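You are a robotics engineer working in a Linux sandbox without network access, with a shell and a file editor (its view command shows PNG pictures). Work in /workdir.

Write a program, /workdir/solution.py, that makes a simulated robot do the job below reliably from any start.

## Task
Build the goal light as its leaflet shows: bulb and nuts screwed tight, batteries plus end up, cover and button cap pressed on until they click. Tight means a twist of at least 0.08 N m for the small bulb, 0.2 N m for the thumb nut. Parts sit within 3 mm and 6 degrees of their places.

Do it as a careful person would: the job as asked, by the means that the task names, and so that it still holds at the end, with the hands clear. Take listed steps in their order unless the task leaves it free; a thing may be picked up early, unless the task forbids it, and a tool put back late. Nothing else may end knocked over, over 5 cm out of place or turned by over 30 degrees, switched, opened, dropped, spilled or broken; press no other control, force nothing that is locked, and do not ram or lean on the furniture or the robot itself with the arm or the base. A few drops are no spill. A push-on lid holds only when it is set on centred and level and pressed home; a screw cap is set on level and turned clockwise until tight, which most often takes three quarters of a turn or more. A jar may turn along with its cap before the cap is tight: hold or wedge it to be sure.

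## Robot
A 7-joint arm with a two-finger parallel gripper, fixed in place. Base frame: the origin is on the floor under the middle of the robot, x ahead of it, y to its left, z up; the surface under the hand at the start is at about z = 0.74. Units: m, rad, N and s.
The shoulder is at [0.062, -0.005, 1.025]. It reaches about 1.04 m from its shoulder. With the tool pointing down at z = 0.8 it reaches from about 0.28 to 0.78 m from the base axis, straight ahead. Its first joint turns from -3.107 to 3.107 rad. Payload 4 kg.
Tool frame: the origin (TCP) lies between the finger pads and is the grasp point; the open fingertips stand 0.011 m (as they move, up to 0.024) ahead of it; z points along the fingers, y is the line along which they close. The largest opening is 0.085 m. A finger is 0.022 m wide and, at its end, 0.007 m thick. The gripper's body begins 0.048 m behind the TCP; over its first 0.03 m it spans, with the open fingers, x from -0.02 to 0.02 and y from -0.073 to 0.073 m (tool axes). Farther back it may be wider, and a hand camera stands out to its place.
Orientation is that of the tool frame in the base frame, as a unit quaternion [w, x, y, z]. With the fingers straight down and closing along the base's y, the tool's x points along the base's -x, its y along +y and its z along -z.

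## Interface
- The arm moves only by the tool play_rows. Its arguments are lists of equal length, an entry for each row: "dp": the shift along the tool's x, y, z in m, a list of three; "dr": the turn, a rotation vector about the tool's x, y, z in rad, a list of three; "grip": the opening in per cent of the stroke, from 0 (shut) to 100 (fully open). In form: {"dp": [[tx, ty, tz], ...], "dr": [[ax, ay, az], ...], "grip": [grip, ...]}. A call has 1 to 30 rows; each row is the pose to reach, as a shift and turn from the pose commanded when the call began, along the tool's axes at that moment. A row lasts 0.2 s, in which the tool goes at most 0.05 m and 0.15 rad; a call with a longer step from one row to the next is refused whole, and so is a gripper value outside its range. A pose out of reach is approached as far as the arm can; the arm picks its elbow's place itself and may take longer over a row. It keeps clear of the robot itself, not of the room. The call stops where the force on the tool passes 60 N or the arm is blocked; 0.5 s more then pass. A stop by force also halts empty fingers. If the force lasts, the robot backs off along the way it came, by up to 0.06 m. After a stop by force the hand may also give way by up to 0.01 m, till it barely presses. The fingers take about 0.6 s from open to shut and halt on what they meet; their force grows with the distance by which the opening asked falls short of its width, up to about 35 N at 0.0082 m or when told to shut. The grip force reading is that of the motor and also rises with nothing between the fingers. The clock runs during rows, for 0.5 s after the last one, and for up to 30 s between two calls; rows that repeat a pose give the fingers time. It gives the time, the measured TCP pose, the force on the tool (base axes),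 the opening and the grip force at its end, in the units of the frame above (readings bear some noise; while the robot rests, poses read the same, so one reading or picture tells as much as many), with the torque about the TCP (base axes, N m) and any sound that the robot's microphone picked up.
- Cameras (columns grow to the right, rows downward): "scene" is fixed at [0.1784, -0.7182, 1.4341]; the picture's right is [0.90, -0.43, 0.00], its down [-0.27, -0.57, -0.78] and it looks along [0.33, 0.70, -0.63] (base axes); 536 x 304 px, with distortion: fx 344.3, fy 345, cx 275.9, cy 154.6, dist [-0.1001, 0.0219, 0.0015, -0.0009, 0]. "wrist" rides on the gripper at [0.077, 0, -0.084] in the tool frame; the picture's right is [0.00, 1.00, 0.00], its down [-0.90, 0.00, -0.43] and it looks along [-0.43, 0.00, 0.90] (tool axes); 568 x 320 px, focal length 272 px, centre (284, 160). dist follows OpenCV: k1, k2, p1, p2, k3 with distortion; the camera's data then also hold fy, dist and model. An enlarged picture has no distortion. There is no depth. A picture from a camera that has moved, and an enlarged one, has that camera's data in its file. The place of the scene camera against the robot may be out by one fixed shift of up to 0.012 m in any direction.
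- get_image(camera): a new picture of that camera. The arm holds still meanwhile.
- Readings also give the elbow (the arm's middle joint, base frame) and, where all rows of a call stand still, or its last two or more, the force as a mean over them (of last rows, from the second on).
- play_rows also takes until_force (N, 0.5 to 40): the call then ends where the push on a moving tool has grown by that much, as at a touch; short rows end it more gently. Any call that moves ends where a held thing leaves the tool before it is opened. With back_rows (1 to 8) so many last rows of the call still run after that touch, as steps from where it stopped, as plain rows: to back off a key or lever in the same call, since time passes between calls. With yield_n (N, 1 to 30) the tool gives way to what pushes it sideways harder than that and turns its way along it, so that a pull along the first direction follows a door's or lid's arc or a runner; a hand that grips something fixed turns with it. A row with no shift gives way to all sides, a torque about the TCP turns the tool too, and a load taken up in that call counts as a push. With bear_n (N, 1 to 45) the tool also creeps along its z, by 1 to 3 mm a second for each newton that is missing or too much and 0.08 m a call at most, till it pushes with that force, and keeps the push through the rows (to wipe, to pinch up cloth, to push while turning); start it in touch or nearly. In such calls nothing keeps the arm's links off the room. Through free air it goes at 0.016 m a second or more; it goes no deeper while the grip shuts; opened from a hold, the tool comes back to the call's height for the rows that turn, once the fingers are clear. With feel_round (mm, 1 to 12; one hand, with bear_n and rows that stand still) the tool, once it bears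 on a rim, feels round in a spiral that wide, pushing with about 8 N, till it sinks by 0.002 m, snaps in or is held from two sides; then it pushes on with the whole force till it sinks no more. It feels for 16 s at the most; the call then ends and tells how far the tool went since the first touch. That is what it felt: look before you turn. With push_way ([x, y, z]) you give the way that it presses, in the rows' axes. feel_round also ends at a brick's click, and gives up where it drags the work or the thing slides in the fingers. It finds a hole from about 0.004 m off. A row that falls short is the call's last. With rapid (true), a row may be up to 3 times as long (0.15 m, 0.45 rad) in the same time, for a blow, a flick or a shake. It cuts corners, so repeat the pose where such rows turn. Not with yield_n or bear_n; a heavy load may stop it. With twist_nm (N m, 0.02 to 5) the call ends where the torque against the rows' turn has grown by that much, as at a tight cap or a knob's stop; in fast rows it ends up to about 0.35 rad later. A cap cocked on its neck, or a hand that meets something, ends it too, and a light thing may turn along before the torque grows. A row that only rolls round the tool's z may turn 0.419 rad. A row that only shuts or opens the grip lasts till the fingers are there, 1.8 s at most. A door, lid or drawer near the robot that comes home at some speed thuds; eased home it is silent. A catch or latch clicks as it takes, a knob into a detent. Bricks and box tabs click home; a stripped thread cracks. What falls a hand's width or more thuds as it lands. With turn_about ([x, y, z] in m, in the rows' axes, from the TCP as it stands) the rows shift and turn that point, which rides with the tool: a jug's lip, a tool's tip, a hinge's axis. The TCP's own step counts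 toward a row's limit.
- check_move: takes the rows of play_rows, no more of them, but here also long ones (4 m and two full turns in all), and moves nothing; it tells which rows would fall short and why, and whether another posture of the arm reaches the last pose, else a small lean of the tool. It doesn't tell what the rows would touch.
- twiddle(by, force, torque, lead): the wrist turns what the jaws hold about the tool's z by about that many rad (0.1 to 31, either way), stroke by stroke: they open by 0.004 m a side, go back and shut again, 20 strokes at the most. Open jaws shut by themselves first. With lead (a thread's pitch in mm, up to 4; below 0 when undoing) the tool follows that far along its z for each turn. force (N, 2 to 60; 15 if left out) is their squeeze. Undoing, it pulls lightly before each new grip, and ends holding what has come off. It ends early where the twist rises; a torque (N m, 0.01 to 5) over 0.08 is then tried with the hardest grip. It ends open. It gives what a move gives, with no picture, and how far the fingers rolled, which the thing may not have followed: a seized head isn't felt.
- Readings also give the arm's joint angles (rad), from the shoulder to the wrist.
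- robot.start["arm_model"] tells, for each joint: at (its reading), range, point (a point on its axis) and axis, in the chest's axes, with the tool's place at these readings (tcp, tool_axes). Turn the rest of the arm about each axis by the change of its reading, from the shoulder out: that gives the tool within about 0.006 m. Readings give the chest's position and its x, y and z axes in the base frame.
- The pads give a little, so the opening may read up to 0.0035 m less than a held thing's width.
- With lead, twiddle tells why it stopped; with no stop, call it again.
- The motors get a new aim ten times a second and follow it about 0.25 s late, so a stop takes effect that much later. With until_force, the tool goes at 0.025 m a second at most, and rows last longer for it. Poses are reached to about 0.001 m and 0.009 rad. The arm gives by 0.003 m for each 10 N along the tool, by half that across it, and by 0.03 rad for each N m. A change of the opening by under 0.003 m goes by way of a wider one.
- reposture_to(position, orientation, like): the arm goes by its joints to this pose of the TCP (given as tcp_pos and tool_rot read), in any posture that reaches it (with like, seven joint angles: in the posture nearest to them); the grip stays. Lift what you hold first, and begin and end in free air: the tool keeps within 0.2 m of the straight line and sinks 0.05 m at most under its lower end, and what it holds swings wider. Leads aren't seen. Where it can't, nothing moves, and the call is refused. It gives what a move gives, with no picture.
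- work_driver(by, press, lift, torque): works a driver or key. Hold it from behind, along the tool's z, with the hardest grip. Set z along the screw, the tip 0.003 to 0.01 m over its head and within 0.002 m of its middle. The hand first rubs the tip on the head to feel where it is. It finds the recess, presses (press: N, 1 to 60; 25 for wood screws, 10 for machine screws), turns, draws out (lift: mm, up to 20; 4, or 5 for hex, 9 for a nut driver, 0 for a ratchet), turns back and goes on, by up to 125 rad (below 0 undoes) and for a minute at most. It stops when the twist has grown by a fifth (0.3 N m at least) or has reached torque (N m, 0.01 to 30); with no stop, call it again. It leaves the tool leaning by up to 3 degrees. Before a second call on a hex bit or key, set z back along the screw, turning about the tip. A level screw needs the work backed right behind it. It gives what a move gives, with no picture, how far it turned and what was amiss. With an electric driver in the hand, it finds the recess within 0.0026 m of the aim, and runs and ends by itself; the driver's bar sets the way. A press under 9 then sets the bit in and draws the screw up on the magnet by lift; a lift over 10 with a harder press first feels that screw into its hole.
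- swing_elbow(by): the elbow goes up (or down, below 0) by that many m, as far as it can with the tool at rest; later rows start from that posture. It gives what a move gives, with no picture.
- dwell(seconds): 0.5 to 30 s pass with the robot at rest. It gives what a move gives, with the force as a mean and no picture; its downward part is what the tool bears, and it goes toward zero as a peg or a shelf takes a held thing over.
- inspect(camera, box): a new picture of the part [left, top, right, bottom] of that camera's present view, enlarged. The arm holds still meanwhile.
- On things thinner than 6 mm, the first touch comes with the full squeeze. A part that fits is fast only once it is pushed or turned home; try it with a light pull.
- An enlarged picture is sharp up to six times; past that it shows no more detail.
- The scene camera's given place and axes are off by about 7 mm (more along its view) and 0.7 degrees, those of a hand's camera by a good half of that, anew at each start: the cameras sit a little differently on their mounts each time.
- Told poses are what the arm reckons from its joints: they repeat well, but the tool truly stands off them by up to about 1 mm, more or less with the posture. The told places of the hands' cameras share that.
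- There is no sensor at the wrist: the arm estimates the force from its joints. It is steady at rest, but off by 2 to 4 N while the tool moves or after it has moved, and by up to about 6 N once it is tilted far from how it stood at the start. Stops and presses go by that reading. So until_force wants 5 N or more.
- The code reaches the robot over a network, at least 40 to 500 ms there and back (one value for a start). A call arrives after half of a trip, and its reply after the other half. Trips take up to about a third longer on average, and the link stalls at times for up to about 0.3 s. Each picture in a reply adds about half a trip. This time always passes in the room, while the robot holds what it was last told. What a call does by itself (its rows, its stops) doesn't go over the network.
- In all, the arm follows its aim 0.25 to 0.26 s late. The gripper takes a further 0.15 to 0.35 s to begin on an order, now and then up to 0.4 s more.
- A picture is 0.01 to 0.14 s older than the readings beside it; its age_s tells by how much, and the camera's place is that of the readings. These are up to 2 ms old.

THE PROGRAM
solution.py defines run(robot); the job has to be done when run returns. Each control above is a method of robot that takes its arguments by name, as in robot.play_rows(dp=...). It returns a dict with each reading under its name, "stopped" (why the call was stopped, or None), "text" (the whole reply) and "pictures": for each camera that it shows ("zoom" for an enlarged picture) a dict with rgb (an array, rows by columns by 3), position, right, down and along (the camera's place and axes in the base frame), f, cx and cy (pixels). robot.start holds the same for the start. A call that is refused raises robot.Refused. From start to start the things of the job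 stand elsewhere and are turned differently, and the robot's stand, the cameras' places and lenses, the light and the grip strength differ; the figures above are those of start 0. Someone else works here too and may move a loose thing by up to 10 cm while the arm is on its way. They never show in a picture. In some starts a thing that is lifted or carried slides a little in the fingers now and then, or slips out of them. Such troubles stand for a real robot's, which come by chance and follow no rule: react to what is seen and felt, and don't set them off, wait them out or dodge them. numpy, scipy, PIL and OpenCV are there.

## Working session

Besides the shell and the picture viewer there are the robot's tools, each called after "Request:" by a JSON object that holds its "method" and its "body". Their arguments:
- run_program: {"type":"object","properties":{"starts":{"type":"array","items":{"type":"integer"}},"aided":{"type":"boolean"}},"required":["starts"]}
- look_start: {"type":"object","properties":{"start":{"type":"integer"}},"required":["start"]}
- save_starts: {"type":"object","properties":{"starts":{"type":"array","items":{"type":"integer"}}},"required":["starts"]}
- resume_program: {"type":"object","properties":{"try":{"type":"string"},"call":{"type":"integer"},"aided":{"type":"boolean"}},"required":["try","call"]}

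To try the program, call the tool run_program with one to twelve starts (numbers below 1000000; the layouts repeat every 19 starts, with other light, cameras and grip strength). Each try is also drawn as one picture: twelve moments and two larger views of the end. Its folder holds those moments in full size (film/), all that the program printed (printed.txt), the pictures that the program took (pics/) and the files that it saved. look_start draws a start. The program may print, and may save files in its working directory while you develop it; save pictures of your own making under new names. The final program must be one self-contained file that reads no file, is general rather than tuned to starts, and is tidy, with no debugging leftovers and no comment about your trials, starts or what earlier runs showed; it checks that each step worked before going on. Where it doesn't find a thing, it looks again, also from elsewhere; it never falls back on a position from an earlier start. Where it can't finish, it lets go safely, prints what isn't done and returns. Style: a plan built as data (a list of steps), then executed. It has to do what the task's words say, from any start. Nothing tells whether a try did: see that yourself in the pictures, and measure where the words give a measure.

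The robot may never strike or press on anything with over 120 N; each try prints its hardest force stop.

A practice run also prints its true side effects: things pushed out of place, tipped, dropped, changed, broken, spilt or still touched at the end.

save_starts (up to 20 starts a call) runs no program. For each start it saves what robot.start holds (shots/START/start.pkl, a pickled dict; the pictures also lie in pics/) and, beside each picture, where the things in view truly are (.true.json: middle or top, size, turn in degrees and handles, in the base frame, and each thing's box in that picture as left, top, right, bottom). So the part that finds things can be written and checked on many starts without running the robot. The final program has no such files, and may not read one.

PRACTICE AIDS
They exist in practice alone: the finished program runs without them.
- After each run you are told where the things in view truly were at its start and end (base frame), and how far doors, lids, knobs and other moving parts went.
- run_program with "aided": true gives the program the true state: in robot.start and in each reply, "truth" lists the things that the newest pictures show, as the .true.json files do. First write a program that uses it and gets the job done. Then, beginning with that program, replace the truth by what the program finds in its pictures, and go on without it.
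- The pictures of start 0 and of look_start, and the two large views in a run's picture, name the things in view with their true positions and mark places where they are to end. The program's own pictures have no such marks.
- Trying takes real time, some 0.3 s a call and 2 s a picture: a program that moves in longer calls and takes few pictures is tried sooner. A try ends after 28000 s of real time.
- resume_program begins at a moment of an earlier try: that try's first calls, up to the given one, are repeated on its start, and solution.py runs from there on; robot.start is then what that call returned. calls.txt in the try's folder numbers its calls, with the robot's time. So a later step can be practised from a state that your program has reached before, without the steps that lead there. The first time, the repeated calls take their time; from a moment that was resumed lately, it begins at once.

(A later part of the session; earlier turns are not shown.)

```bash
cd /workdir && ls && ls src tools dev runs | head -120 && wc -l src/*.py && cat src/a_*.py src/b_*.py
```

```text
dev
pics
runs
shots
solution.py
src
start0
tools
view
dev:
stress.py
survey.py
tumble.py

runs:
002_start0
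003_start0
004_start0
005_start0
006_start0
007_start0
008_start0
009_start13
009_start17
009_start6
010_start0
011_start0
012_start0
013_start0
014_start0
014_start6
016_start19
016_start20
016_start21
016_start22
016_start23
016_start24
016_start25
016_start26
016_start28
017_start27
017_start29
017_start30
017_start31
017_start32
017_start33
017_start34
017_start35
017_start36
017_start37
018_start0
018_start25
019_start0
019_start1
019_start2
019_start3
020_start1
020_start4
020_start5
020_start6
020_start7
020_start8
021_start4
021_start5
021_start8
022_start10
022_start11
022_start12
022_start13
022_start14
022_start15
022_start16
022_start9
023_start17
023_start18
023_start38
023_start39
024_start100
024_start101
025_start40
025_start41
026_start42
026_start43

src:
a_geometry.py
b_parts.py
c_arm.py
d_vision.py
e_bench.py
f_grasps.py
g_builder.py
h_plan.py

tools:
build.py
cal0.py
cal1.py
cal2.py
cal3.py
chk1.py
data.py
devtail.py
dims.py
dims2.py
dims3.py
dump.py
ed.py
exhead.py
exlib.py
geo.py
load.py
lst.py
m.sh
mont.py
n.sh
py
sheet.py
where.py
  218 src/a_geometry.py
  177 src/b_parts.py
  209 src/c_arm.py
  201 src/d_vision.py
  301 src/e_bench.py
  173 src/f_grasps.py
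  381 src/g_builder.py
   41 src/h_plan.py
 1701 total
"""Builds the goal light: bulb, reflector, lens, guard, nuts, batteries, cover, button cap.

Everything is found with the hand camera: colour proposes where a thing may be, and an edge
model of the thing confirms and measures it. Lengths are in millimetres, angles in radians,
and poses are 4 x 4 matrices in the robot's base frame.
"""
from dataclasses import dataclass, replace
from functools import lru_cache
from itertools import product
from math import atan2, ceil, pi

import cv2
import numpy as np
from numpy.linalg import inv, norm
from scipy.spatial.transform import Rotation

TABLE = 740.0
UP = np.array([0.0, 0.0, 1.0])
DOWN = np.diag([-1.0, 1.0, -1.0])


class Mishap(Exception):
    """Something went wrong that a fresh look and another attempt may put right."""


# ---------------------------------------------------------------- poses

def turn(*vector):
    return cv2.Rodrigues(np.array(vector, float))[0]


def rotvec(matrix):
    return Rotation.from_matrix(matrix[:3, :3]).as_rotvec()


def pose(place=(0, 0, 0), axes=np.eye(3)):
    result = np.eye(4)
    result[:3, :3], result[:3, 3] = axes, place
    return result


def apply(frame, points):
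    return np.asarray(points, float) @ frame[:3, :3].T + frame[:3, 3]


def shifted(frame, shift):
    return pose(shift) @ frame


def raised(frame, height):
    return shifted(frame, height * UP)


def turned(frame, rotation, pivot):
    return pose(pivot - rotation @ pivot, rotation) @ frame


def wrap(angle, period=2 * pi):
    return (angle + period / 2) % period - period / 2


def heading(frame):
    return atan2(frame[1, 0], frame[0, 0])


def slant(frame):
    """The angle between a thing's own axis and the vertical."""
    return np.arccos(np.clip(frame[2, 2], -1, 1))


def hand_axes(yaw, lean=0.0):
    """Fingers down; yaw pi puts the camera on the +x side, and a lean tips the fingers that way."""
    return turn(0, 0, yaw) @ turn(0, lean, 0) @ DOWN


def split(frame):
    """A hand pose as its tilt (a level rotation vector) and its yaw."""
    axis = np.cross(-UP, frame[:3, 2])
    tilt = axis * atan2(norm(axis), -frame[2, 2]) / max(norm(axis), 1e-9)
    return tilt, heading(turn(*-tilt) @ frame[:3, :3] @ DOWN)


def ramp(value, low, high):
    return np.clip((value - low) / (high - low), 0, 1)


# ---------------------------------------------------------------- shapes
# An edge is an array with a row for each of its points: the place, then the tangent.

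SPACING = 2.5
SKIN = 0.5


def arc(radius, z, at=(0, 0), start=0.0, stop=2 * pi):
    count = max(10, int(radius * (stop - start) / SPACING))
    a = start + (np.arange(count) + 0.5) / count * (stop - start)
    return np.column_stack([at[0] + radius * np.cos(a), at[1] + radius * np.sin(a), z + 0 * a,
                            -np.sin(a), np.cos(a), 0 * a])


def polar(radius, angle, z):
    return radius * np.cos(angle), radius * np.sin(angle), z


def line(start, stop, spacing=SPACING):
    way = np.subtract(stop, start)
    count = max(2, int(norm(way) / spacing))
    places = start + np.outer((np.arange(count) + 0.5) / count, way)
    return np.hstack([places, np.tile(way / norm(way), (count, 1))])


def rectangle(x0, x1, y0, y1, z, spacing=SPACING):
    corners = [(x0, y0, z), (x1, y0, z), (x1, y1, z), (x0, y1, z)]
    return np.vstack([line(corners[i - 1], corners[i], spacing) for i in range(4)])


class Block:
    def __init__(self, x0, x1, y0, y1, z0, z1):
        self.low, self.high = np.array([x0, y0, z0], float), np.array([x1, y1, z1], float)
        self.corners = np.array(list(product(*zip(self.low, self.high))))

    def holds(self, points):
        return ((points > self.low + SKIN) & (points < self.high - SKIN)).all(-1)

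    def distance(self, points):
        """How far points lie outside the block; below zero inside it."""
        out = np.maximum(self.low - points, points - self.high)
        most = np.maximum(np.maximum(out[..., 0], out[..., 1]), out[..., 2])
        return np.sqrt(np.maximum(out, 0) ** 2 @ np.ones(3)) + np.minimum(most, 0)

    def edges(self):
        return np.vstack([line(a, b) for a, b in product(self.corners, repeat=2)
                          if (a != b).sum() == 1 and (a <= b).all()])

    def silhouette(self, eye):
        return np.empty((0, 6))


class Lathe:
    """A body of revolution, given by (radius, height) from the bottom up."""

    def __init__(self, *profile, bore=0.0, at=(0, 0), half=False):
        self.r, self.z = np.array([(0, profile[0][1]), *profile, (0, profile[-1][1])], float).T
        self.bore, self.at, self.half = bore, np.array([*at, 0.0]), half
        self.corners = np.vstack([arc(r, z, at)[:, :3] for r, z in profile])

    def holds(self, points):
        x, y, z = np.moveaxis(points - self.at, -1, 0)
        r = np.hypot(x, y)
        inside = (z > self.z[0] + SKIN) & (z < self.z[-1] - SKIN)
        inside &= r < np.interp(z, self.z[1:-1], self.r[1:-1]) - SKIN
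        if self.bore:
            inside &= r > self.bore + SKIN
        return inside & (y > 0) if self.half else inside

    def silhouette(self, eye):
        x, y, z = eye - self.at
        away, bearing = max(np.hypot(x, y), 1e-6), atan2(y, x)
        out, up = np.diff(self.z), -np.diff(self.r)
        offset = out * self.r[:-1] + up * (self.z[:-1] - z)
        edges = [np.empty((0, 6))]
        for i in range(1, len(out)):
            rim = arc(self.r[i], self.z[i])
            towards = rim[:, :2] @ (x, y) / self.r[i]
            faces = out[i - 1:i + 1, None] * towards > offset[i - 1:i + 1, None]
            edges.append(rim[faces[0] != faces[1]])
            if abs(offset[i]) < out[i] * away:
                spread = np.arccos(offset[i] / (out[i] * away))
                for a in (bearing - spread, bearing + spread):
                    edges.append(line(*[polar(self.r[j], a, self.z[j]) for j in (i, i + 1)]))
        edges = np.vstack(edges)
        return (edges[edges[:, 1] > 0] if self.half else edges) + [*self.at, 0, 0, 0]


class Wires:
    """Thin rods, each through a list of points; they hide next to nothing."""

    def __init__(self, radius, *rods):
        self.radius = radius
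        self.middles = np.vstack([line(a, b, 7) for rod in rods for a, b in zip(rod, rod[1:])])
        self.corners = self.middles[:, :3]

    def holds(self, points):
        return np.zeros(points.shape[:-1], bool)

    def silhouette(self, eye):
        aside = np.cross(self.middles[:, 3:], eye - self.corners)
        aside *= self.radius / np.maximum(norm(aside, axis=1, keepdims=True), 1e-6)
        return np.vstack([self.middles + np.hstack([side * aside, 0 * aside]) for side in (-1, 1)])


class Shape:
    """Solids, which hide what is behind them and have a silhouette, and fixed edges.

    The edges `under` it show only from below; `filling` adds to the points that mark it as an obstacle.
    """

    def __init__(self, solids, *edges, under=(), filling=()):
        self.solids, self.fixed, self.under = solids, np.vstack(edges), under
        self.corners = np.vstack([solid.corners for solid in solids])
        self.hull = np.vstack([np.zeros(3), self.corners, *[edge[:, :3] for edge in (*edges, *filling)]])
        self.box = Block(*np.column_stack([self.corners.min(0), self.corners.max(0)]).ravel())
        self.middle = (self.box.low + self.box.high) / 2
        self.height = self.box.high[2]
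        self.radius = norm(self.corners[:, :2], axis=1).max()
        self.size = norm(self.corners - self.middle, axis=1).max()

    def edges(self, eye):
        silhouettes = [solid.silhouette(eye) for solid in self.solids]
        return np.vstack([self.fixed, *silhouettes, *(self.under if eye[2] < 0 else ())])

    def holds(self, points):
        inside = self.box.holds(points)
        near = points[inside]
        inside[inside] = np.any([solid.holds(near) for solid in self.solids], 0)
        return inside


# ---------------------------------------------------------------- the kit
# A part's origin is the middle of its underside; the base's lies on the table under the socket.

STUDS = ((0, 70), (0, -70))
CELLS = ((30, -125.5), (30, -158.5))
HOLDER = (30, -142)
BUTTON = (-32, -142)
PLATE = 28.0
PINCH = 8.0    # how far behind the fingertips the middle of a grip lies

BASE_SHAPE = Shape(
    [Block(-60, 60, -185, 90, 0, PLATE - 2.5), Block(-58, 58, -183, 88, 0, PLATE),
     Block(10.25, 49.75, -176.75, -107.25, PLATE, 58),
     Lathe((15.5, PLATE), (15.5, 44)), Lathe((32.6, PLATE), (32.6, 35), bore=29.8),
     Lathe((12, PLATE), (12, 32), at=BUTTON), Lathe((5, 32), (5, 40.5), at=BUTTON),
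     *[Lathe((3, PLATE), (3, 38.5), (2, 39.5), at=at) for at in STUDS]],
    rectangle(-60, 60, -185, 90, PLATE - 2.5, 7), rectangle(10.25, 49.75, -176.75, -107.25, 58),
    arc(15.5, 44), arc(12, 32, BUTTON), *[arc(14.3, 58, at) for at in CELLS],
    filling=[line((x, -185, PLATE), (x, 90, PLATE), 7) for x in np.linspace(-58, 58, 18)])

BULB_SHAPE = Shape([Lathe((6.7, 0), (6.7, 10.5), (14, 27.7), (14, 39.8), (9, 47.7))],
                   arc(9, 47.7), under=[arc(6.7, 0), arc(6.7, 10.5)])

REFLECTOR_SHAPE = Shape(
    [Lathe((23.5, 0), (23.5, 12), bore=15.9), Lathe((23.5, 12), (23.5, 56), bore=21.4, half=True)],
    arc(15.9, 12), arc(23.5, 12), arc(23.5, 56, stop=pi), arc(21.4, 56, stop=pi),
    *[line((x, 0, 12), (x, 0, 56)) for x in (-23.5, -21.4, 21.4, 23.5)],
    under=[arc(15.9, 0), arc(23.5, 0)])

LENS_SHAPE = Shape(
    [Lathe((29, 0), *[(29 * np.cos(a), 69 + 23.4 * np.sin(a)) for a in np.linspace(0, 1.45, 8)])],
    arc(29, 0))

CAGE_RIB = ((38, 3.5), (38, 71), (32, 87), (21.5, 98), (10, 102))
GUARD_SHAPE = Shape(
    [Lathe((42, 0), (42, 3.5), bore=33.6), Lathe((12, 96), (12, 115), (10, 117)),
     *[Lathe((11, 0), (11, 3.5), at=(x, 0)) for x in (-70, 70)],
     Block(-70, -38, -8, 8, 0, 3.5), Block(38, 70, -8, 8, 0, 3.5),
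     Wires(1.5, [polar(38, k * pi / 9, 45) for k in range(19)],
           *[[polar(r, k * pi / 6, z) for r, z in CAGE_RIB] for k in range(1, 12, 2)])],
    arc(33.6, 3.5), *[arc(3.4, 3.5, (x, 0)) for x in (-70, 70)],
    *[line((42 * s, y, 3.5), (62 * s, y, 3.5)) for s in (-1, 1) for y in (-8, 8)],
    under=[arc(33.6, 0)])

NUT_SHAPE = Shape([Lathe((8, 0), (8, 4.2), (12.65, 4.2), (12.65, 14.6), (12.25, 15))],
                  arc(3.2, 15), arc(12.45, 14.8), under=[arc(4.2, 0), arc(8, 0), arc(12.5, 4.2)])

BATTERY_SHAPE = Shape([Lathe((13.1, 1), (13.1, 47), (12.7, 48)), Lathe((3.4, 48), (3.4, 50))],
                      arc(12.9, 47.5), arc(13.1, 34.1), under=[arc(13.1, 1)])

COVER_BLOCK = Block(-38.45, 38.45, -23.25, 23.25, 0, 37)
COVER_SHAPE = Shape([COVER_BLOCK], COVER_BLOCK.edges(), under=[rectangle(-35.4, 35.4, -20.2, 20.2, 0)])

CAP_SHAPE = Shape([Lathe((20, 1), (20, 10.1), (18, 15.7), (11, 17.5), (2, 18.5))],
                  arc(18, 15.7), arc(20, 10.1), under=[arc(20, 1), arc(5, 1)])

REST_SHAPE = Shape([Block(-25, 25, -25, 25, 0, 18)], rectangle(-25, 25, -25, 25, 18), arc(7.5, 18))


@dataclass(frozen=True)
class Grip:
    width: float             # between the fingers
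    tips: float              # height of the fingertips above the part's underside
    yaw: float = 0.0         # of the hand against the part
    squeeze: float = 12.0    # how far the fingers are told to close past the width
    slack: float = 5.0       # how much less deep the fingers may take it
    lengthwise: bool = False


def end_grips(length, squeeze=12.0):
    """The two grips that close on a round part's ends."""
    return tuple(Grip(length, length / 2 - PINCH, yaw, squeeze, lengthwise=True) for yaw in (0, pi))


@dataclass(frozen=True, eq=False)
class Kind:
    name: str
    shape: Shape
    colour: str
    painted: tuple           # (radius, height) of rings on its surface that have this colour
    cues: tuple = ()         # (colour, height, inner radius, outer radius, weight) seen from above
    grips: tuple = ()        # the first suits its seat; any other serves to carry it
    falls: tuple = ()        # (slant, spin about its own axis) of the ways it lies once toppled
    leeway: float = 0.25     # how far from a way of resting it may be let go
    count: int = 1
    period: float = 0.0      # the turn after which it looks the same; 0 for a round thing


UPRIGHT, ON_SIDE, UPSIDE_DOWN = (0, 0), (pi / 2, 0), (pi, 0)

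BASE = Kind("base", BASE_SHAPE, "purple", ((50, PLATE),), period=2 * pi)
BULB = Kind("bulb", BULB_SHAPE, "pale", ((6, 48), (11.5, 44), (14, 34)), leeway=0.1,
            cues=(("pale", 38, 0, 11, 1), ("foreign", 38, 24, 30, -1)),
            grips=(Grip(28, 22, squeeze=6), *end_grips(47.7, squeeze=6)),
            falls=((1.31, 0), ON_SIDE, UPSIDE_DOWN))
REFLECTOR = Kind("reflector", REFLECTOR_SHAPE, "pale", ((18.5, 12), (23.5, 6)), period=2 * pi, leeway=0.45,
                 cues=(("pale", 12, 16, 23, 1), ("pale", 56, 20, 25, 0.6), ("foreign", 12, 40, 48, -1.4)),
                 grips=(Grip(47, 10, 1.5 * pi), *[Grip(47, 2, k * pi / 8) for k in range(16)],
                        Grip(47, 22), Grip(47, 22, pi)),
                 falls=((pi / 2, -pi / 2), (2.06, pi / 2), UPSIDE_DOWN))
LENS = Kind("lens", LENS_SHAPE, "red", ((29, 25), (29, 55), (20, 86)),
            cues=(("red", 60, 0, 24, 1), ("red", 60, 55, 65, -1)),
            grips=(Grip(58, 32),), falls=(ON_SIDE,))
GUARD = Kind("guard", GUARD_SHAPE, "pale", ((38, 3.5), (12, 106)), period=pi, leeway=0.4,
             cues=(("pale", 3, 35, 41, 1.3), ("foreign", 3, 50, 58, -1)),
             grips=tuple(Grip(24, 103, pi / 2 + k * pi / 8) for k in range(8)),
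             falls=((1.65, 1.21), (1.65, 1.93), (1.77, 1.05), (1.77, 2.09), (2.12, 0)))
NUT = Kind("thumb nut", NUT_SHAPE, "yellow", ((8, 15), (12.7, 9), (6, 0)), count=2,
           cues=(("yellow", 14, 4, 11, 0.5), ("foreign", 14, 4, 11, 0.5), ("foreign", 14, 17, 22, -1)),
           grips=(Grip(25.3, 3), *end_grips(15)), falls=(ON_SIDE, UPSIDE_DOWN))
BATTERY = Kind("battery", BATTERY_SHAPE, "blue", ((13.1, 8), (13.1, 20), (13.1, 31.5)), count=2,
               cues=(("grey", 48, 0, 10, 1), ("foreign", 48, 26, 32, -1)),
               grips=(Grip(26.2, 33), Grip(26.2, 17), *end_grips(50)), falls=(ON_SIDE, UPSIDE_DOWN))
COVER = Kind("battery cover", COVER_SHAPE, "black", ((10, 37), (20, 37), (23.2, 18)), period=pi,
             cues=(("black", 37, 0, 22, 1), ("black", 37, 50, 58, -1)),
             grips=(Grip(46.5, 14, slack=15), Grip(76.9, 14, pi / 2, slack=15)),
             falls=(ON_SIDE, (pi / 2, pi / 2), UPSIDE_DOWN))
CAP = Kind("button cap", CAP_SHAPE, "yellow", ((14, 17), (20, 6), (14, 1)),
           cues=(("yellow", 15, 0, 17, 0.6), ("foreign", 15, 0, 17, 0.4), ("foreign", 15, 26, 32, -1)),
           grips=(Grip(40, 4), *end_grips(18)), falls=(ON_SIDE, UPSIDE_DOWN))
REST = Kind("bulb rest", REST_SHAPE, "bright", ((17, 18),), period=pi / 2,
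            cues=(("bright", 18, 11, 23, 1), ("grey", 18, 11, 23, -1), ("bright", 18, 38, 44, -1)))
LOOSE_KINDS = (REST, LENS, COVER, CAP, GUARD, REFLECTOR, NUT, BATTERY, BULB)


@dataclass(eq=False)
class Thing:
    kind: Kind
    pose: np.ndarray
    parts: tuple = ()        # things fitted to it, in its frame
    merit: float = 0.0       # how well the pictures bore it out when it was found
    sure: bool = False       # whether it is beyond doubt what it is and which way up

    @property
    def shape(self):
        return self.kind.shape

    @property
    def middle(self):
        return apply(self.pose, self.shape.middle)

    @property
    def corners(self):
        return apply(self.pose, self.shape.corners)

    @property
    def hull(self):
        return apply(self.pose, np.vstack([self.shape.hull, *[part.hull for part in self.parts]]))

    @property
    def floor(self):
        return self.hull[:, 2].min()

    def edges(self, eye):
        local = apply(inv(self.pose), eye)
        edges = np.vstack([body.edges(local) for body in (self.shape, *self.parts)])
        return np.hstack([apply(self.pose, edges[:, :3]), edges[:, 3:] @ self.pose[:3, :3].T])

    def holds(self, points):
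        local = apply(inv(self.pose), points)
        return np.any([body.holds(local) for body in (self.shape, *self.parts)], 0)

    def distance(self, points):
        return self.shape.box.distance(apply(inv(self.pose), points))

    def overlaps(self, other):
        return other.holds(0.85 * self.hull + 0.15 * self.middle).mean() > 0.03

    def at(self, frame):
        return replace(self, pose=frame)

    def carried(self, frame):
        return self.at(frame @ self.pose)


def apart(thing, other):
    return norm((thing.middle - other.middle)[:2])
```

```bash
cd /workdir && cat src/c_*.py src/d_*.py
```

```text
# ---------------------------------------------------------------- the arm

SHOULDER = np.array([60.0, 0.0, 1025.0])
UPPER_ARM, FOREARM, WRIST = 421.0, 314.0, 309.5
FOLDED, STRETCHED = 290.0, 718.0    # the wrist stays between these distances from the shoulder
STROKE = 85.2
CAMERA = pose((76.9, 0, -84.6), np.array([[0, 1, 0], [-0.9022, 0, -0.4313], [-0.4313, 0, 0.9022]]).T)
FRAME = np.array([568, 320])
FOCAL = 272.0


def fingertip(opening):
    """How far the fingertips stand ahead of the tool's origin."""
    return np.interp(opening, (0, 28, 47, 58, 68, 85), (23.8, 23.7, 21.4, 19.4, 16.6, 10.8))


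@lru_cache
def fingers(opening, back):
    """Both fingers with their links as blocks in the tool frame, cut off at the depth `back`."""
    inner, tip = opening / 2, fingertip(opening)
    sections = ((11, inner, inner + 8, tip), (13, inner, inner + 14, tip - 17),
                (19.5, inner, min(inner + 33, 73), tip - 40))
    return [Block(-x, x, *sorted((side * y0, side * y1)), back, z)
            for x, y0, y1, z in sections for side in (-1, 1)]


@lru_cache
def hand(opening):
    """The whole hand as blocks in the tool frame, drawn out backwards along its approach."""
    housing = ((20, 20, 66, -48), (38, 38, 66, -72), (56, 0, 15, -78), (-58, 98, 15, -68),
               (46, 86, 48, -118))
    return fingers(opening, -300) + [Block(-a, b, -y, y, -300, z) for a, b, y, z in housing]


def azimuth(frame):
    return atan2(frame[1, 3] - SHOULDER[1], frame[0, 3] - SHOULDER[0])


def roll(frame):
    """About what the last joint reads at this hand pose."""
    return wrap(split(frame)[1] - azimuth(frame) - pi)


def stretch(frame):
    """How far the wrist lies from the shoulder at this hand pose."""
    return norm(apply(frame, (0, 0, -WRIST)) - SHOULDER)


def bend(frame):
    """The angle between the forearm and the fingers at this hand pose, with the elbow up."""
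    wrist = apply(frame, (0, 0, -WRIST)) - SHOULDER
    along, span = wrist / norm(wrist), np.clip(norm(wrist), FOLDED, STRETCHED)
    above = UP - along * along[2]
    foot = (span ** 2 + UPPER_ARM ** 2 - FOREARM ** 2) / (2 * span)
    forearm = (span - foot) * along - np.sqrt(UPPER_ARM ** 2 - foot ** 2) * above / norm(above)
    return np.arccos(np.clip(forearm @ frame[:3, 2] / FOREARM, -1, 1))


def strained(frame):
    return stretch(frame) > STRETCHED or bend(frame) > 1.98


def reachable(frame):
    return stretch(frame) > FOLDED and not strained(frame) and abs(roll(frame)) < 2.8


def within_reach(frame, ahead=0.0):
    """The pose tipped away from the robot as far as need be, about a point this far along the fingers."""
    tip = turn(0.015 * np.sin(azimuth(frame)), -0.015 * np.cos(azimuth(frame)), 0)
    for _ in range(60):
        if not strained(frame):
            break
        frame = turned(frame, tip, apply(frame, (0, 0, ahead)))
    return frame


def backed(frame, height):
    """The pose drawn back along the fingers till it is this much higher."""
    return frame @ pose((0, 0, height / frame[2, 2]))


def clearance(frames, opening, points, load=None):
    """How near the hand and its load come to the points, at any of these poses."""
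    least, blocks = 40.0, hand(opening)
    for frame in frames:
        local = apply(inv(frame), points[norm(points[:, :2] - frame[:2, 3], axis=1) < 230])
        least = min(body.distance(local).min(initial=least) for body in blocks + [load] * bool(load))
    return least


def lowest(frame, blocks, floor=TABLE):
    """How far the lowest corner of these blocks of the hand is above the floor."""
    return apply(frame, np.vstack([block.corners for block in blocks]))[:, 2].min() - floor


def path(start, goal, pace):
    """Poses from start to goal, at most `pace` apart, that turn the way the last joint allows."""
    tilts = split(start)[0], split(goal)[0]
    yaws = [azimuth(frame) + pi + roll(frame) for frame in (start, goal)]
    if abs(wrap(yaws[1] - yaws[0])) < 0.2 < abs(yaws[1] - yaws[0]):
        yaws[1] = yaws[0] + wrap(yaws[1] - yaws[0])
    angle = np.hypot(yaws[1] - yaws[0], norm(tilts[1] - tilts[0]))
    count = max(1, ceil(norm(goal[:3, 3] - start[:3, 3]) / pace), ceil(angle / 0.135))
    return [pose((1 - s) * start[:3, 3] + s * goal[:3, 3],
                 turn(*((1 - s) * tilts[0] + s * tilts[1])) @ hand_axes((1 - s) * yaws[0] + s * yaws[1]))
            for s in np.arange(1, count + 1) / count]


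class Arm:
    """Moves by poses in the base frame and keeps track of the pose last commanded."""

    def __init__(self, robot):
        self.robot = robot
        self.sounds = []
        self.read(robot.start)
        self.aim, self.grip = self.pose, self.opening

    def read(self, reply):
        w, x, y, z = reply["tool_rot"]
        self.pose = pose(1000 * np.array(reply["tcp_pos"]), Rotation.from_quat((x, y, z, w)).as_matrix())
        self.opening = 1000 * reply["opening"]
        self.joints, self.force = reply["joint angles"], norm(reply["force"])
        self.sounds += [row for row in reply["text"].splitlines() if row.startswith("heard")]
        return reply["stopped"] or ""

    def heard(self, sound):
        return any(sound in row for row in self.sounds)

    def play(self, poses, grips=None, **options):
        """Runs the poses as rows and returns why they stopped, if they did."""
        grips = grips or [self.grip] * len(poses)
        for first in range(0, len(poses), 30):
            rows = [inv(self.aim) @ frame for frame in poses[first:first + 30]]
            openings = np.clip(grips[first:first + 30], 0, STROKE)
            stopped = self.read(self.robot.play_rows(
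                dp=[(row[:3, 3] / 1000).tolist() for row in rows],
                dr=[rotvec(row).tolist() for row in rows],
                grip=(100 * (openings / STROKE)).tolist(), **options))
            start, self.aim, self.grip = self.aim, self.aim @ rows[-1], openings[-1]
            if "on the row's line" in stopped:
                way = self.aim[:3, 3] - start[:3, 3]
                self.aim = shifted(self.aim, way * (way @ (self.pose - self.aim)[:3, 3]) / (way @ way))
            elif stopped:
                self.aim = self.pose
            if stopped:
                return stopped
        return ""

    def move(self, *goals, pace=42.0, grip=None):
        """A move through free air, with a short halt at each goal."""
        poses = [self.aim]
        for goal in goals:
            poses += path(poses[-1], goal, pace) + [goal]
        stopped = self.play(poses[1:], None if grip is None else [grip] * (len(poses) - 1))
        if not stopped and norm((self.pose - self.aim)[:3, 3]) > 2.5:
            stopped = self.play([self.aim] * 4)
        error, pressing = inv(self.aim) @ self.pose, self.force > 8
        if stopped or norm(error[:3, 3]) > (4 if pressing else 9):
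            if not pressing:
                self.aim = self.pose
            raise Mishap(f"a move was cut short ({stopped or 'fell short'})")
        self.aim = self.aim @ pose(0.4 * error[:3, 3], turn(*0.4 * rotvec(error)))

    def settle(self, goal, point):
        """Feels its way to the goal, and corrects till this point of the tool is right over its place."""
        if self.touch(goal, force=10, pace=5):
            raise Mishap("something is in the way")
        for _ in range(4):
            self.move(goal, pace=15)
            if norm((apply(goal, point) - apply(self.pose, point))[:2]) < 0.3:
                return

    def touch(self, goal, force=6.0, pace=1.5):
        """A slow straight move that ends at a touch; returns whether there was one."""
        stopped = self.play(path(self.aim, goal, pace), until_force=force)
        if stopped and "force" not in stopped:
            raise Mishap(f"a move was cut short ({stopped})")
        return bool(stopped)

        self.play([self.aim], [opening])

    def twiddle(self, **options):
        stopped = self.read(self.robot.twiddle(**options))
        self.aim, self.grip = self.pose, self.opening
        return stopped

    def raise_elbow(self):
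        """Brings the elbow back over the arm once it has wandered off to one side."""
        if abs(self.joints[2]) > 0.6:
            before = self.joints[2]  #D
            self.read(self.robot.swing_elbow(by=0.2))
            note("   elbow", before, self.joints[2], (self.pose - self.aim)[:3, 3])  #D

    def reposture(self, goal):
        """Goes to the goal and, if the arm finds a way, brings the elbow straight above the arm."""
        x, y, z, w = Rotation.from_matrix(goal[:3, :3]).as_quat()
        for last_try in (False, True):
            try:
                self.read(self.robot.reposture_to(
                    position=(goal[:3, 3] / 1000).tolist(), orientation=[w, x, y, z],
                    like=[azimuth(goal), 0.4, 0, 1.4, 0, 1.3, roll(goal)]))
                self.aim = goal if norm((goal - self.pose)[:3, 3]) < 3 else self.pose
                return
            except self.robot.Refused:
                if not last_try:
                    self.play([self.aim @ pose(axes=turn(0, 0, angle))
                               for angle in np.linspace(0, self.joints[6], 9)[1:]])
                    self.move(goal)
# ---------------------------------------------------------------- pictures

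class Camera:
    """The hand camera, with the error of its mount and the table's colour as it sees it."""

    def __init__(self, arm):
        self.arm = arm
        self.mount = np.eye(4)
        self.wood = None

    def look(self, points=None):
        """A picture, enlarged round the points if there are any."""
        if points is None:
            picture = self.arm.robot.get_image(camera="wrist")["pictures"]["wrist"]
        else:
            local = apply(inv(self.arm.pose @ CAMERA), points)
            pixels = FRAME / 2 + FOCAL * local[:, :2] / np.maximum(local[:, 2:], 20)
            low, high = np.clip([pixels.min(0) - 6, pixels.max(0) + 6], 0, FRAME)
            half = FRAME / 2 * np.clip(((high - low) / FRAME).max(), 0.2, 1)
            middle = np.clip((low + high) / 2, half, FRAME - half)
            box = np.rint([*(middle - half), *(middle + half)]).astype(int).tolist()
            picture = self.arm.robot.inspect(camera="wrist", box=box)["pictures"]["zoom"]
        return View(self, picture, self.arm.pose, self.arm.opening)


class View:
    def __init__(self, camera, picture, tool, opening):
        self.camera, self.tool, self.opening = camera, tool, opening
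        self.focal, self.centre = picture["f"], np.array([picture["cx"], picture["cy"]]) - 0.5
        self.image = cv2.GaussianBlur(picture["rgb"].astype(np.float32), (0, 0), 0.8)
        self.hide_fingers()

    def hide_fingers(self):
        self.fields, self.shares = {}, None
        self.clear = np.ones(self.image.shape[:2], np.float32)
        for block in fingers(self.opening, -52):
            self.hide(apply(self.tool, block.corners), 1.0)

    @property
    def pose(self):
        return self.tool @ CAMERA @ self.camera.mount

    def project(self, points):
        local = apply(inv(self.pose), points)
        return self.centre + self.focal * local[..., :2] / np.maximum(local[..., 2:], 5)

    def scale(self, point):
        """Pixels to the millimetre at this point."""
        return self.focal / max(apply(inv(self.pose), point)[2], 30)

    def hide(self, points, margin):
        """Leaves out the part of the picture that these points enclose."""
        hull = cv2.convexHull(np.rint(self.project(points)).astype(np.int32))
        cv2.fillConvexPoly(self.clear, hull, 0)
        cv2.polylines(self.clear, [hull], True, 0, 1 + int(2 * margin * self.scale(points.mean(0))))

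    def sample(self, layer, pixels):
        pixels = pixels.astype(np.float32).reshape(-1, pixels.shape[-2], 2)
        return cv2.remap(layer, pixels, None, cv2.INTER_LINEAR)

    def shows(self, points):
        return self.sample(self.clear, self.project(np.atleast_2d(points)))[0] > 0.99

    def in_sight(self, points, bodies):
        seen = self.shows(points)
        rays = self.pose[:3, 3] - points[seen]
        rays /= norm(rays, axis=1, keepdims=True)
        trail = points[seen, None] + rays[:, None] * np.r_[0:30:1.5, 30:130:3][:, None]
        seen[seen] = ~np.any([body.holds(trail).any(1) for body in bodies], 0)
        return seen

    def contour(self, thing, others=()):
        """The points of a thing's edges that are in sight, their pixels and their normals there."""
        points, tangents = np.hsplit(thing.edges(self.pose[:3, 3]), 2)
        seen = self.in_sight(points, (thing, *others))
        pixels = self.project(points[seen])
        along = self.project(points[seen] + 0.1 * tangents[seen]) - pixels
        normals = along[:, ::-1] * (-1, 1) / np.maximum(norm(along, axis=1, keepdims=True), 1e-9)
        return points[seen], pixels, normals

    def field(self, blur):
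        """At each pixel the doubled direction of the edge there, of length 1 where it is clear."""
        blur = max(0.5, round(2 * blur) / 2)
        if blur not in self.fields:
            image = cv2.GaussianBlur(self.image, (0, 0), blur)
            gain = 2.5 * np.hypot(blur, 1.2) / 8 / (image.mean(2, keepdims=True) + 25)
            dx, dy = (gain * cv2.Sobel(image, -1, *order) for order in ((1, 0), (0, 1)))
            xx, yy, xy = (dx * dx).sum(2), (dy * dy).sum(2), (dx * dy).sum(2)
            field = np.dstack([xx - yy, 2 * xy]) / (xx + yy + 0.1 ** 2)[..., None]
            self.fields[blur] = (field * self.clear[..., None]).astype(np.float32)
        return self.fields[blur]

    def edge_offsets(self, pixels, normals, window):
        """How far along its normal the nearest strong edge lies from each pixel, and if one does."""
        steps = np.arange(-window - 1, window + 1.1, 0.5)
        across = pixels[:, None] + steps[:, None] * normals[:, None]
        tangents = normals[:, None, ::-1] * (-1, 1)
        profile = sum(self.sample(self.image, across + s * tangents) for s in (-1.5, 0, 1.5)) / 3
        slope = norm(profile[:, 2:] - profile[:, :-2], axis=2)
        before, here, after, steps = slope[:, :-2], slope[:, 1:-1], slope[:, 2:], steps[2:-2]
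        merit = here * ((here > before) & (here >= after)) * np.exp(-0.85 * (steps / window) ** 2)
        best = np.arange(len(pixels)), merit.argmax(1)
        bend = np.minimum(before[best] - 2 * here[best] + after[best], -1e-6)
        offsets = steps[best[1]] + np.clip(0.25 * (before[best] - after[best]) / bend, -0.5, 0.5)
        found = merit[best] > 1 + 0.012 * profile.mean((1, 2))
        return offsets, found & (self.sample(self.clear, pixels + offsets[:, None] * normals)[0] > 0.99)

    def chroma(self):
        level = np.log(self.image + 4)
        return level[..., :2] - level[..., 1:], level.mean(2)

    def colour(self, name):
        """How much each pixel is of this colour, from 0 to 1."""
        if self.shares is None:
            chroma, level = self.chroma()
            warm, gold = np.moveaxis(chroma, 2, 0)
            odd = ramp(norm(chroma - self.camera.wood, axis=2), 0.11, 0.22)
            table, weight = (cv2.blur((1.001 - odd) * layer, (121, 121)) for layer in (level, 1))
            light = level - table / weight
            grey, bright = ramp(norm(chroma, axis=2), 0.3, 0.15), ramp(light, 0.2, 0.35)
            self.shares = dict(
                foreign=np.maximum(odd, bright), bright=bright, grey=grey,
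                pale=grey * ramp(light, -0.6, -0.3), black=grey * ramp(light, -0.1, -0.3),
                red=ramp(warm, 0.6, 1.0), blue=ramp(warm + gold, -0.12, -0.35),
                yellow=ramp(gold, 0.42, 0.65) * (warm < 0.6),
                purple=ramp(gold, -0.15, -0.3) * ramp(warm, 0.1, 0.2))
        return self.shares[name].astype(np.float32)


def support(views, thing, others=(), grain=0.4, shifts=np.zeros((1, 3))):
    """For each shift of the thing, the share of its contour that the pictures bear out."""
    total, count = np.zeros(len(shifts)), 12
    for view in views:
        points, _, normals = view.contour(thing, others)
        if len(points):
            x, y = normals.T
            field = view.field(grain * view.scale(thing.middle))
            found = view.sample(field, view.project(points + shifts[:, None]))
            total += found[..., 0] @ (x * x - y * y) + found[..., 1] @ (2 * x * y)
            count += len(points)
    return total / count


def tint(views, thing, others=()):
    """How much of a thing's surface has the colour that it should have, in the best view."""
    points = apply(thing.pose, np.vstack([arc(*ring)[:, :3] for ring in thing.kind.painted]))
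    best = 0.0
    for view in views:
        seen = points[view.in_sight(points, (thing, *others))]
        if len(seen):
            shares = view.sample(view.colour(thing.kind.colour), view.project(seen))
            best = max(best, shares.sum() / (len(seen) + 4))
    return best


def search(views, thing, poses, span, others=(), axes=np.eye(3)[:, :2], step=2.0):
    """The thing at the best of these poses, each shifted on a grid along these axes."""
    ticks = np.arange(-span, span + 0.1, step)
    shifts = np.array(list(product(ticks, repeat=axes.shape[1]))) @ axes.T
    scores = np.array([support(views, thing.at(frame), others, step / 2, shifts) for frame in poses])
    which, shift = np.unravel_index(scores.argmax(), scores.shape)
    return thing.at(shifted(poses[which], shifts[shift]))


def fit(views, thing, freedom, others=(), axes=np.eye(3), reach=2.5, mount=(0,) * 6):
    """Moves the thing till its edges meet those in the pictures, and returns their support.

    `freedom` is how far it may be expected to lie off along and about the axes; `mount` is the
    same for the camera on the hand, which is then corrected as well.
    """
    spread, total = np.array([*freedom, *mount], float), np.zeros(12)
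    for window in (reach, reach * 0.6, reach * 0.4, 0.8, 0.6, 0.5):
        rows, offsets, limits = [], [], []
        for view in views:
            points, pixels, normals = view.contour(thing, others)
            if len(points) == 0:
                continue
            width = max(1.5, window * view.scale(thing.middle))
            offset, found = view.edge_offsets(pixels, normals, width)
            local = apply(inv(view.pose), points)
            depthwise = -(normals * (pixels - view.centre)).sum(1)
            pull = np.column_stack([view.focal * normals, depthwise]) / local[:, 2:]
            push = pull @ view.pose[:3, :3].T
            rows.append(np.hstack([push @ axes, np.cross(points - thing.middle, push) @ axes,
                                   -pull, -np.cross(local, pull)])[found])
            offsets.append(offset[found])
            limits.append(np.full(found.sum(), max(0.5, width / 3)))
        if not rows:
            return 0.0
        rows, offsets, limits = np.vstack(rows) * spread, np.hstack(offsets), np.hstack(limits)
        change = np.zeros(12)
        for _ in range(6):
            weighted = rows.T / (1 + ((offsets - rows @ change) / limits) ** 2) / 4
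            change = np.linalg.solve(weighted @ rows + np.eye(12), weighted @ offsets - total)
        total += change
        shift, swing, mount_shift, mount_swing = (change * spread).reshape(4, 3)
        thing.pose = shifted(turned(thing.pose, turn(*axes @ swing), thing.middle), axes @ shift)
        views[0].camera.mount = views[0].camera.mount @ pose(mount_shift, turn(*mount_swing))
    return support(views, thing, others)[0]
```

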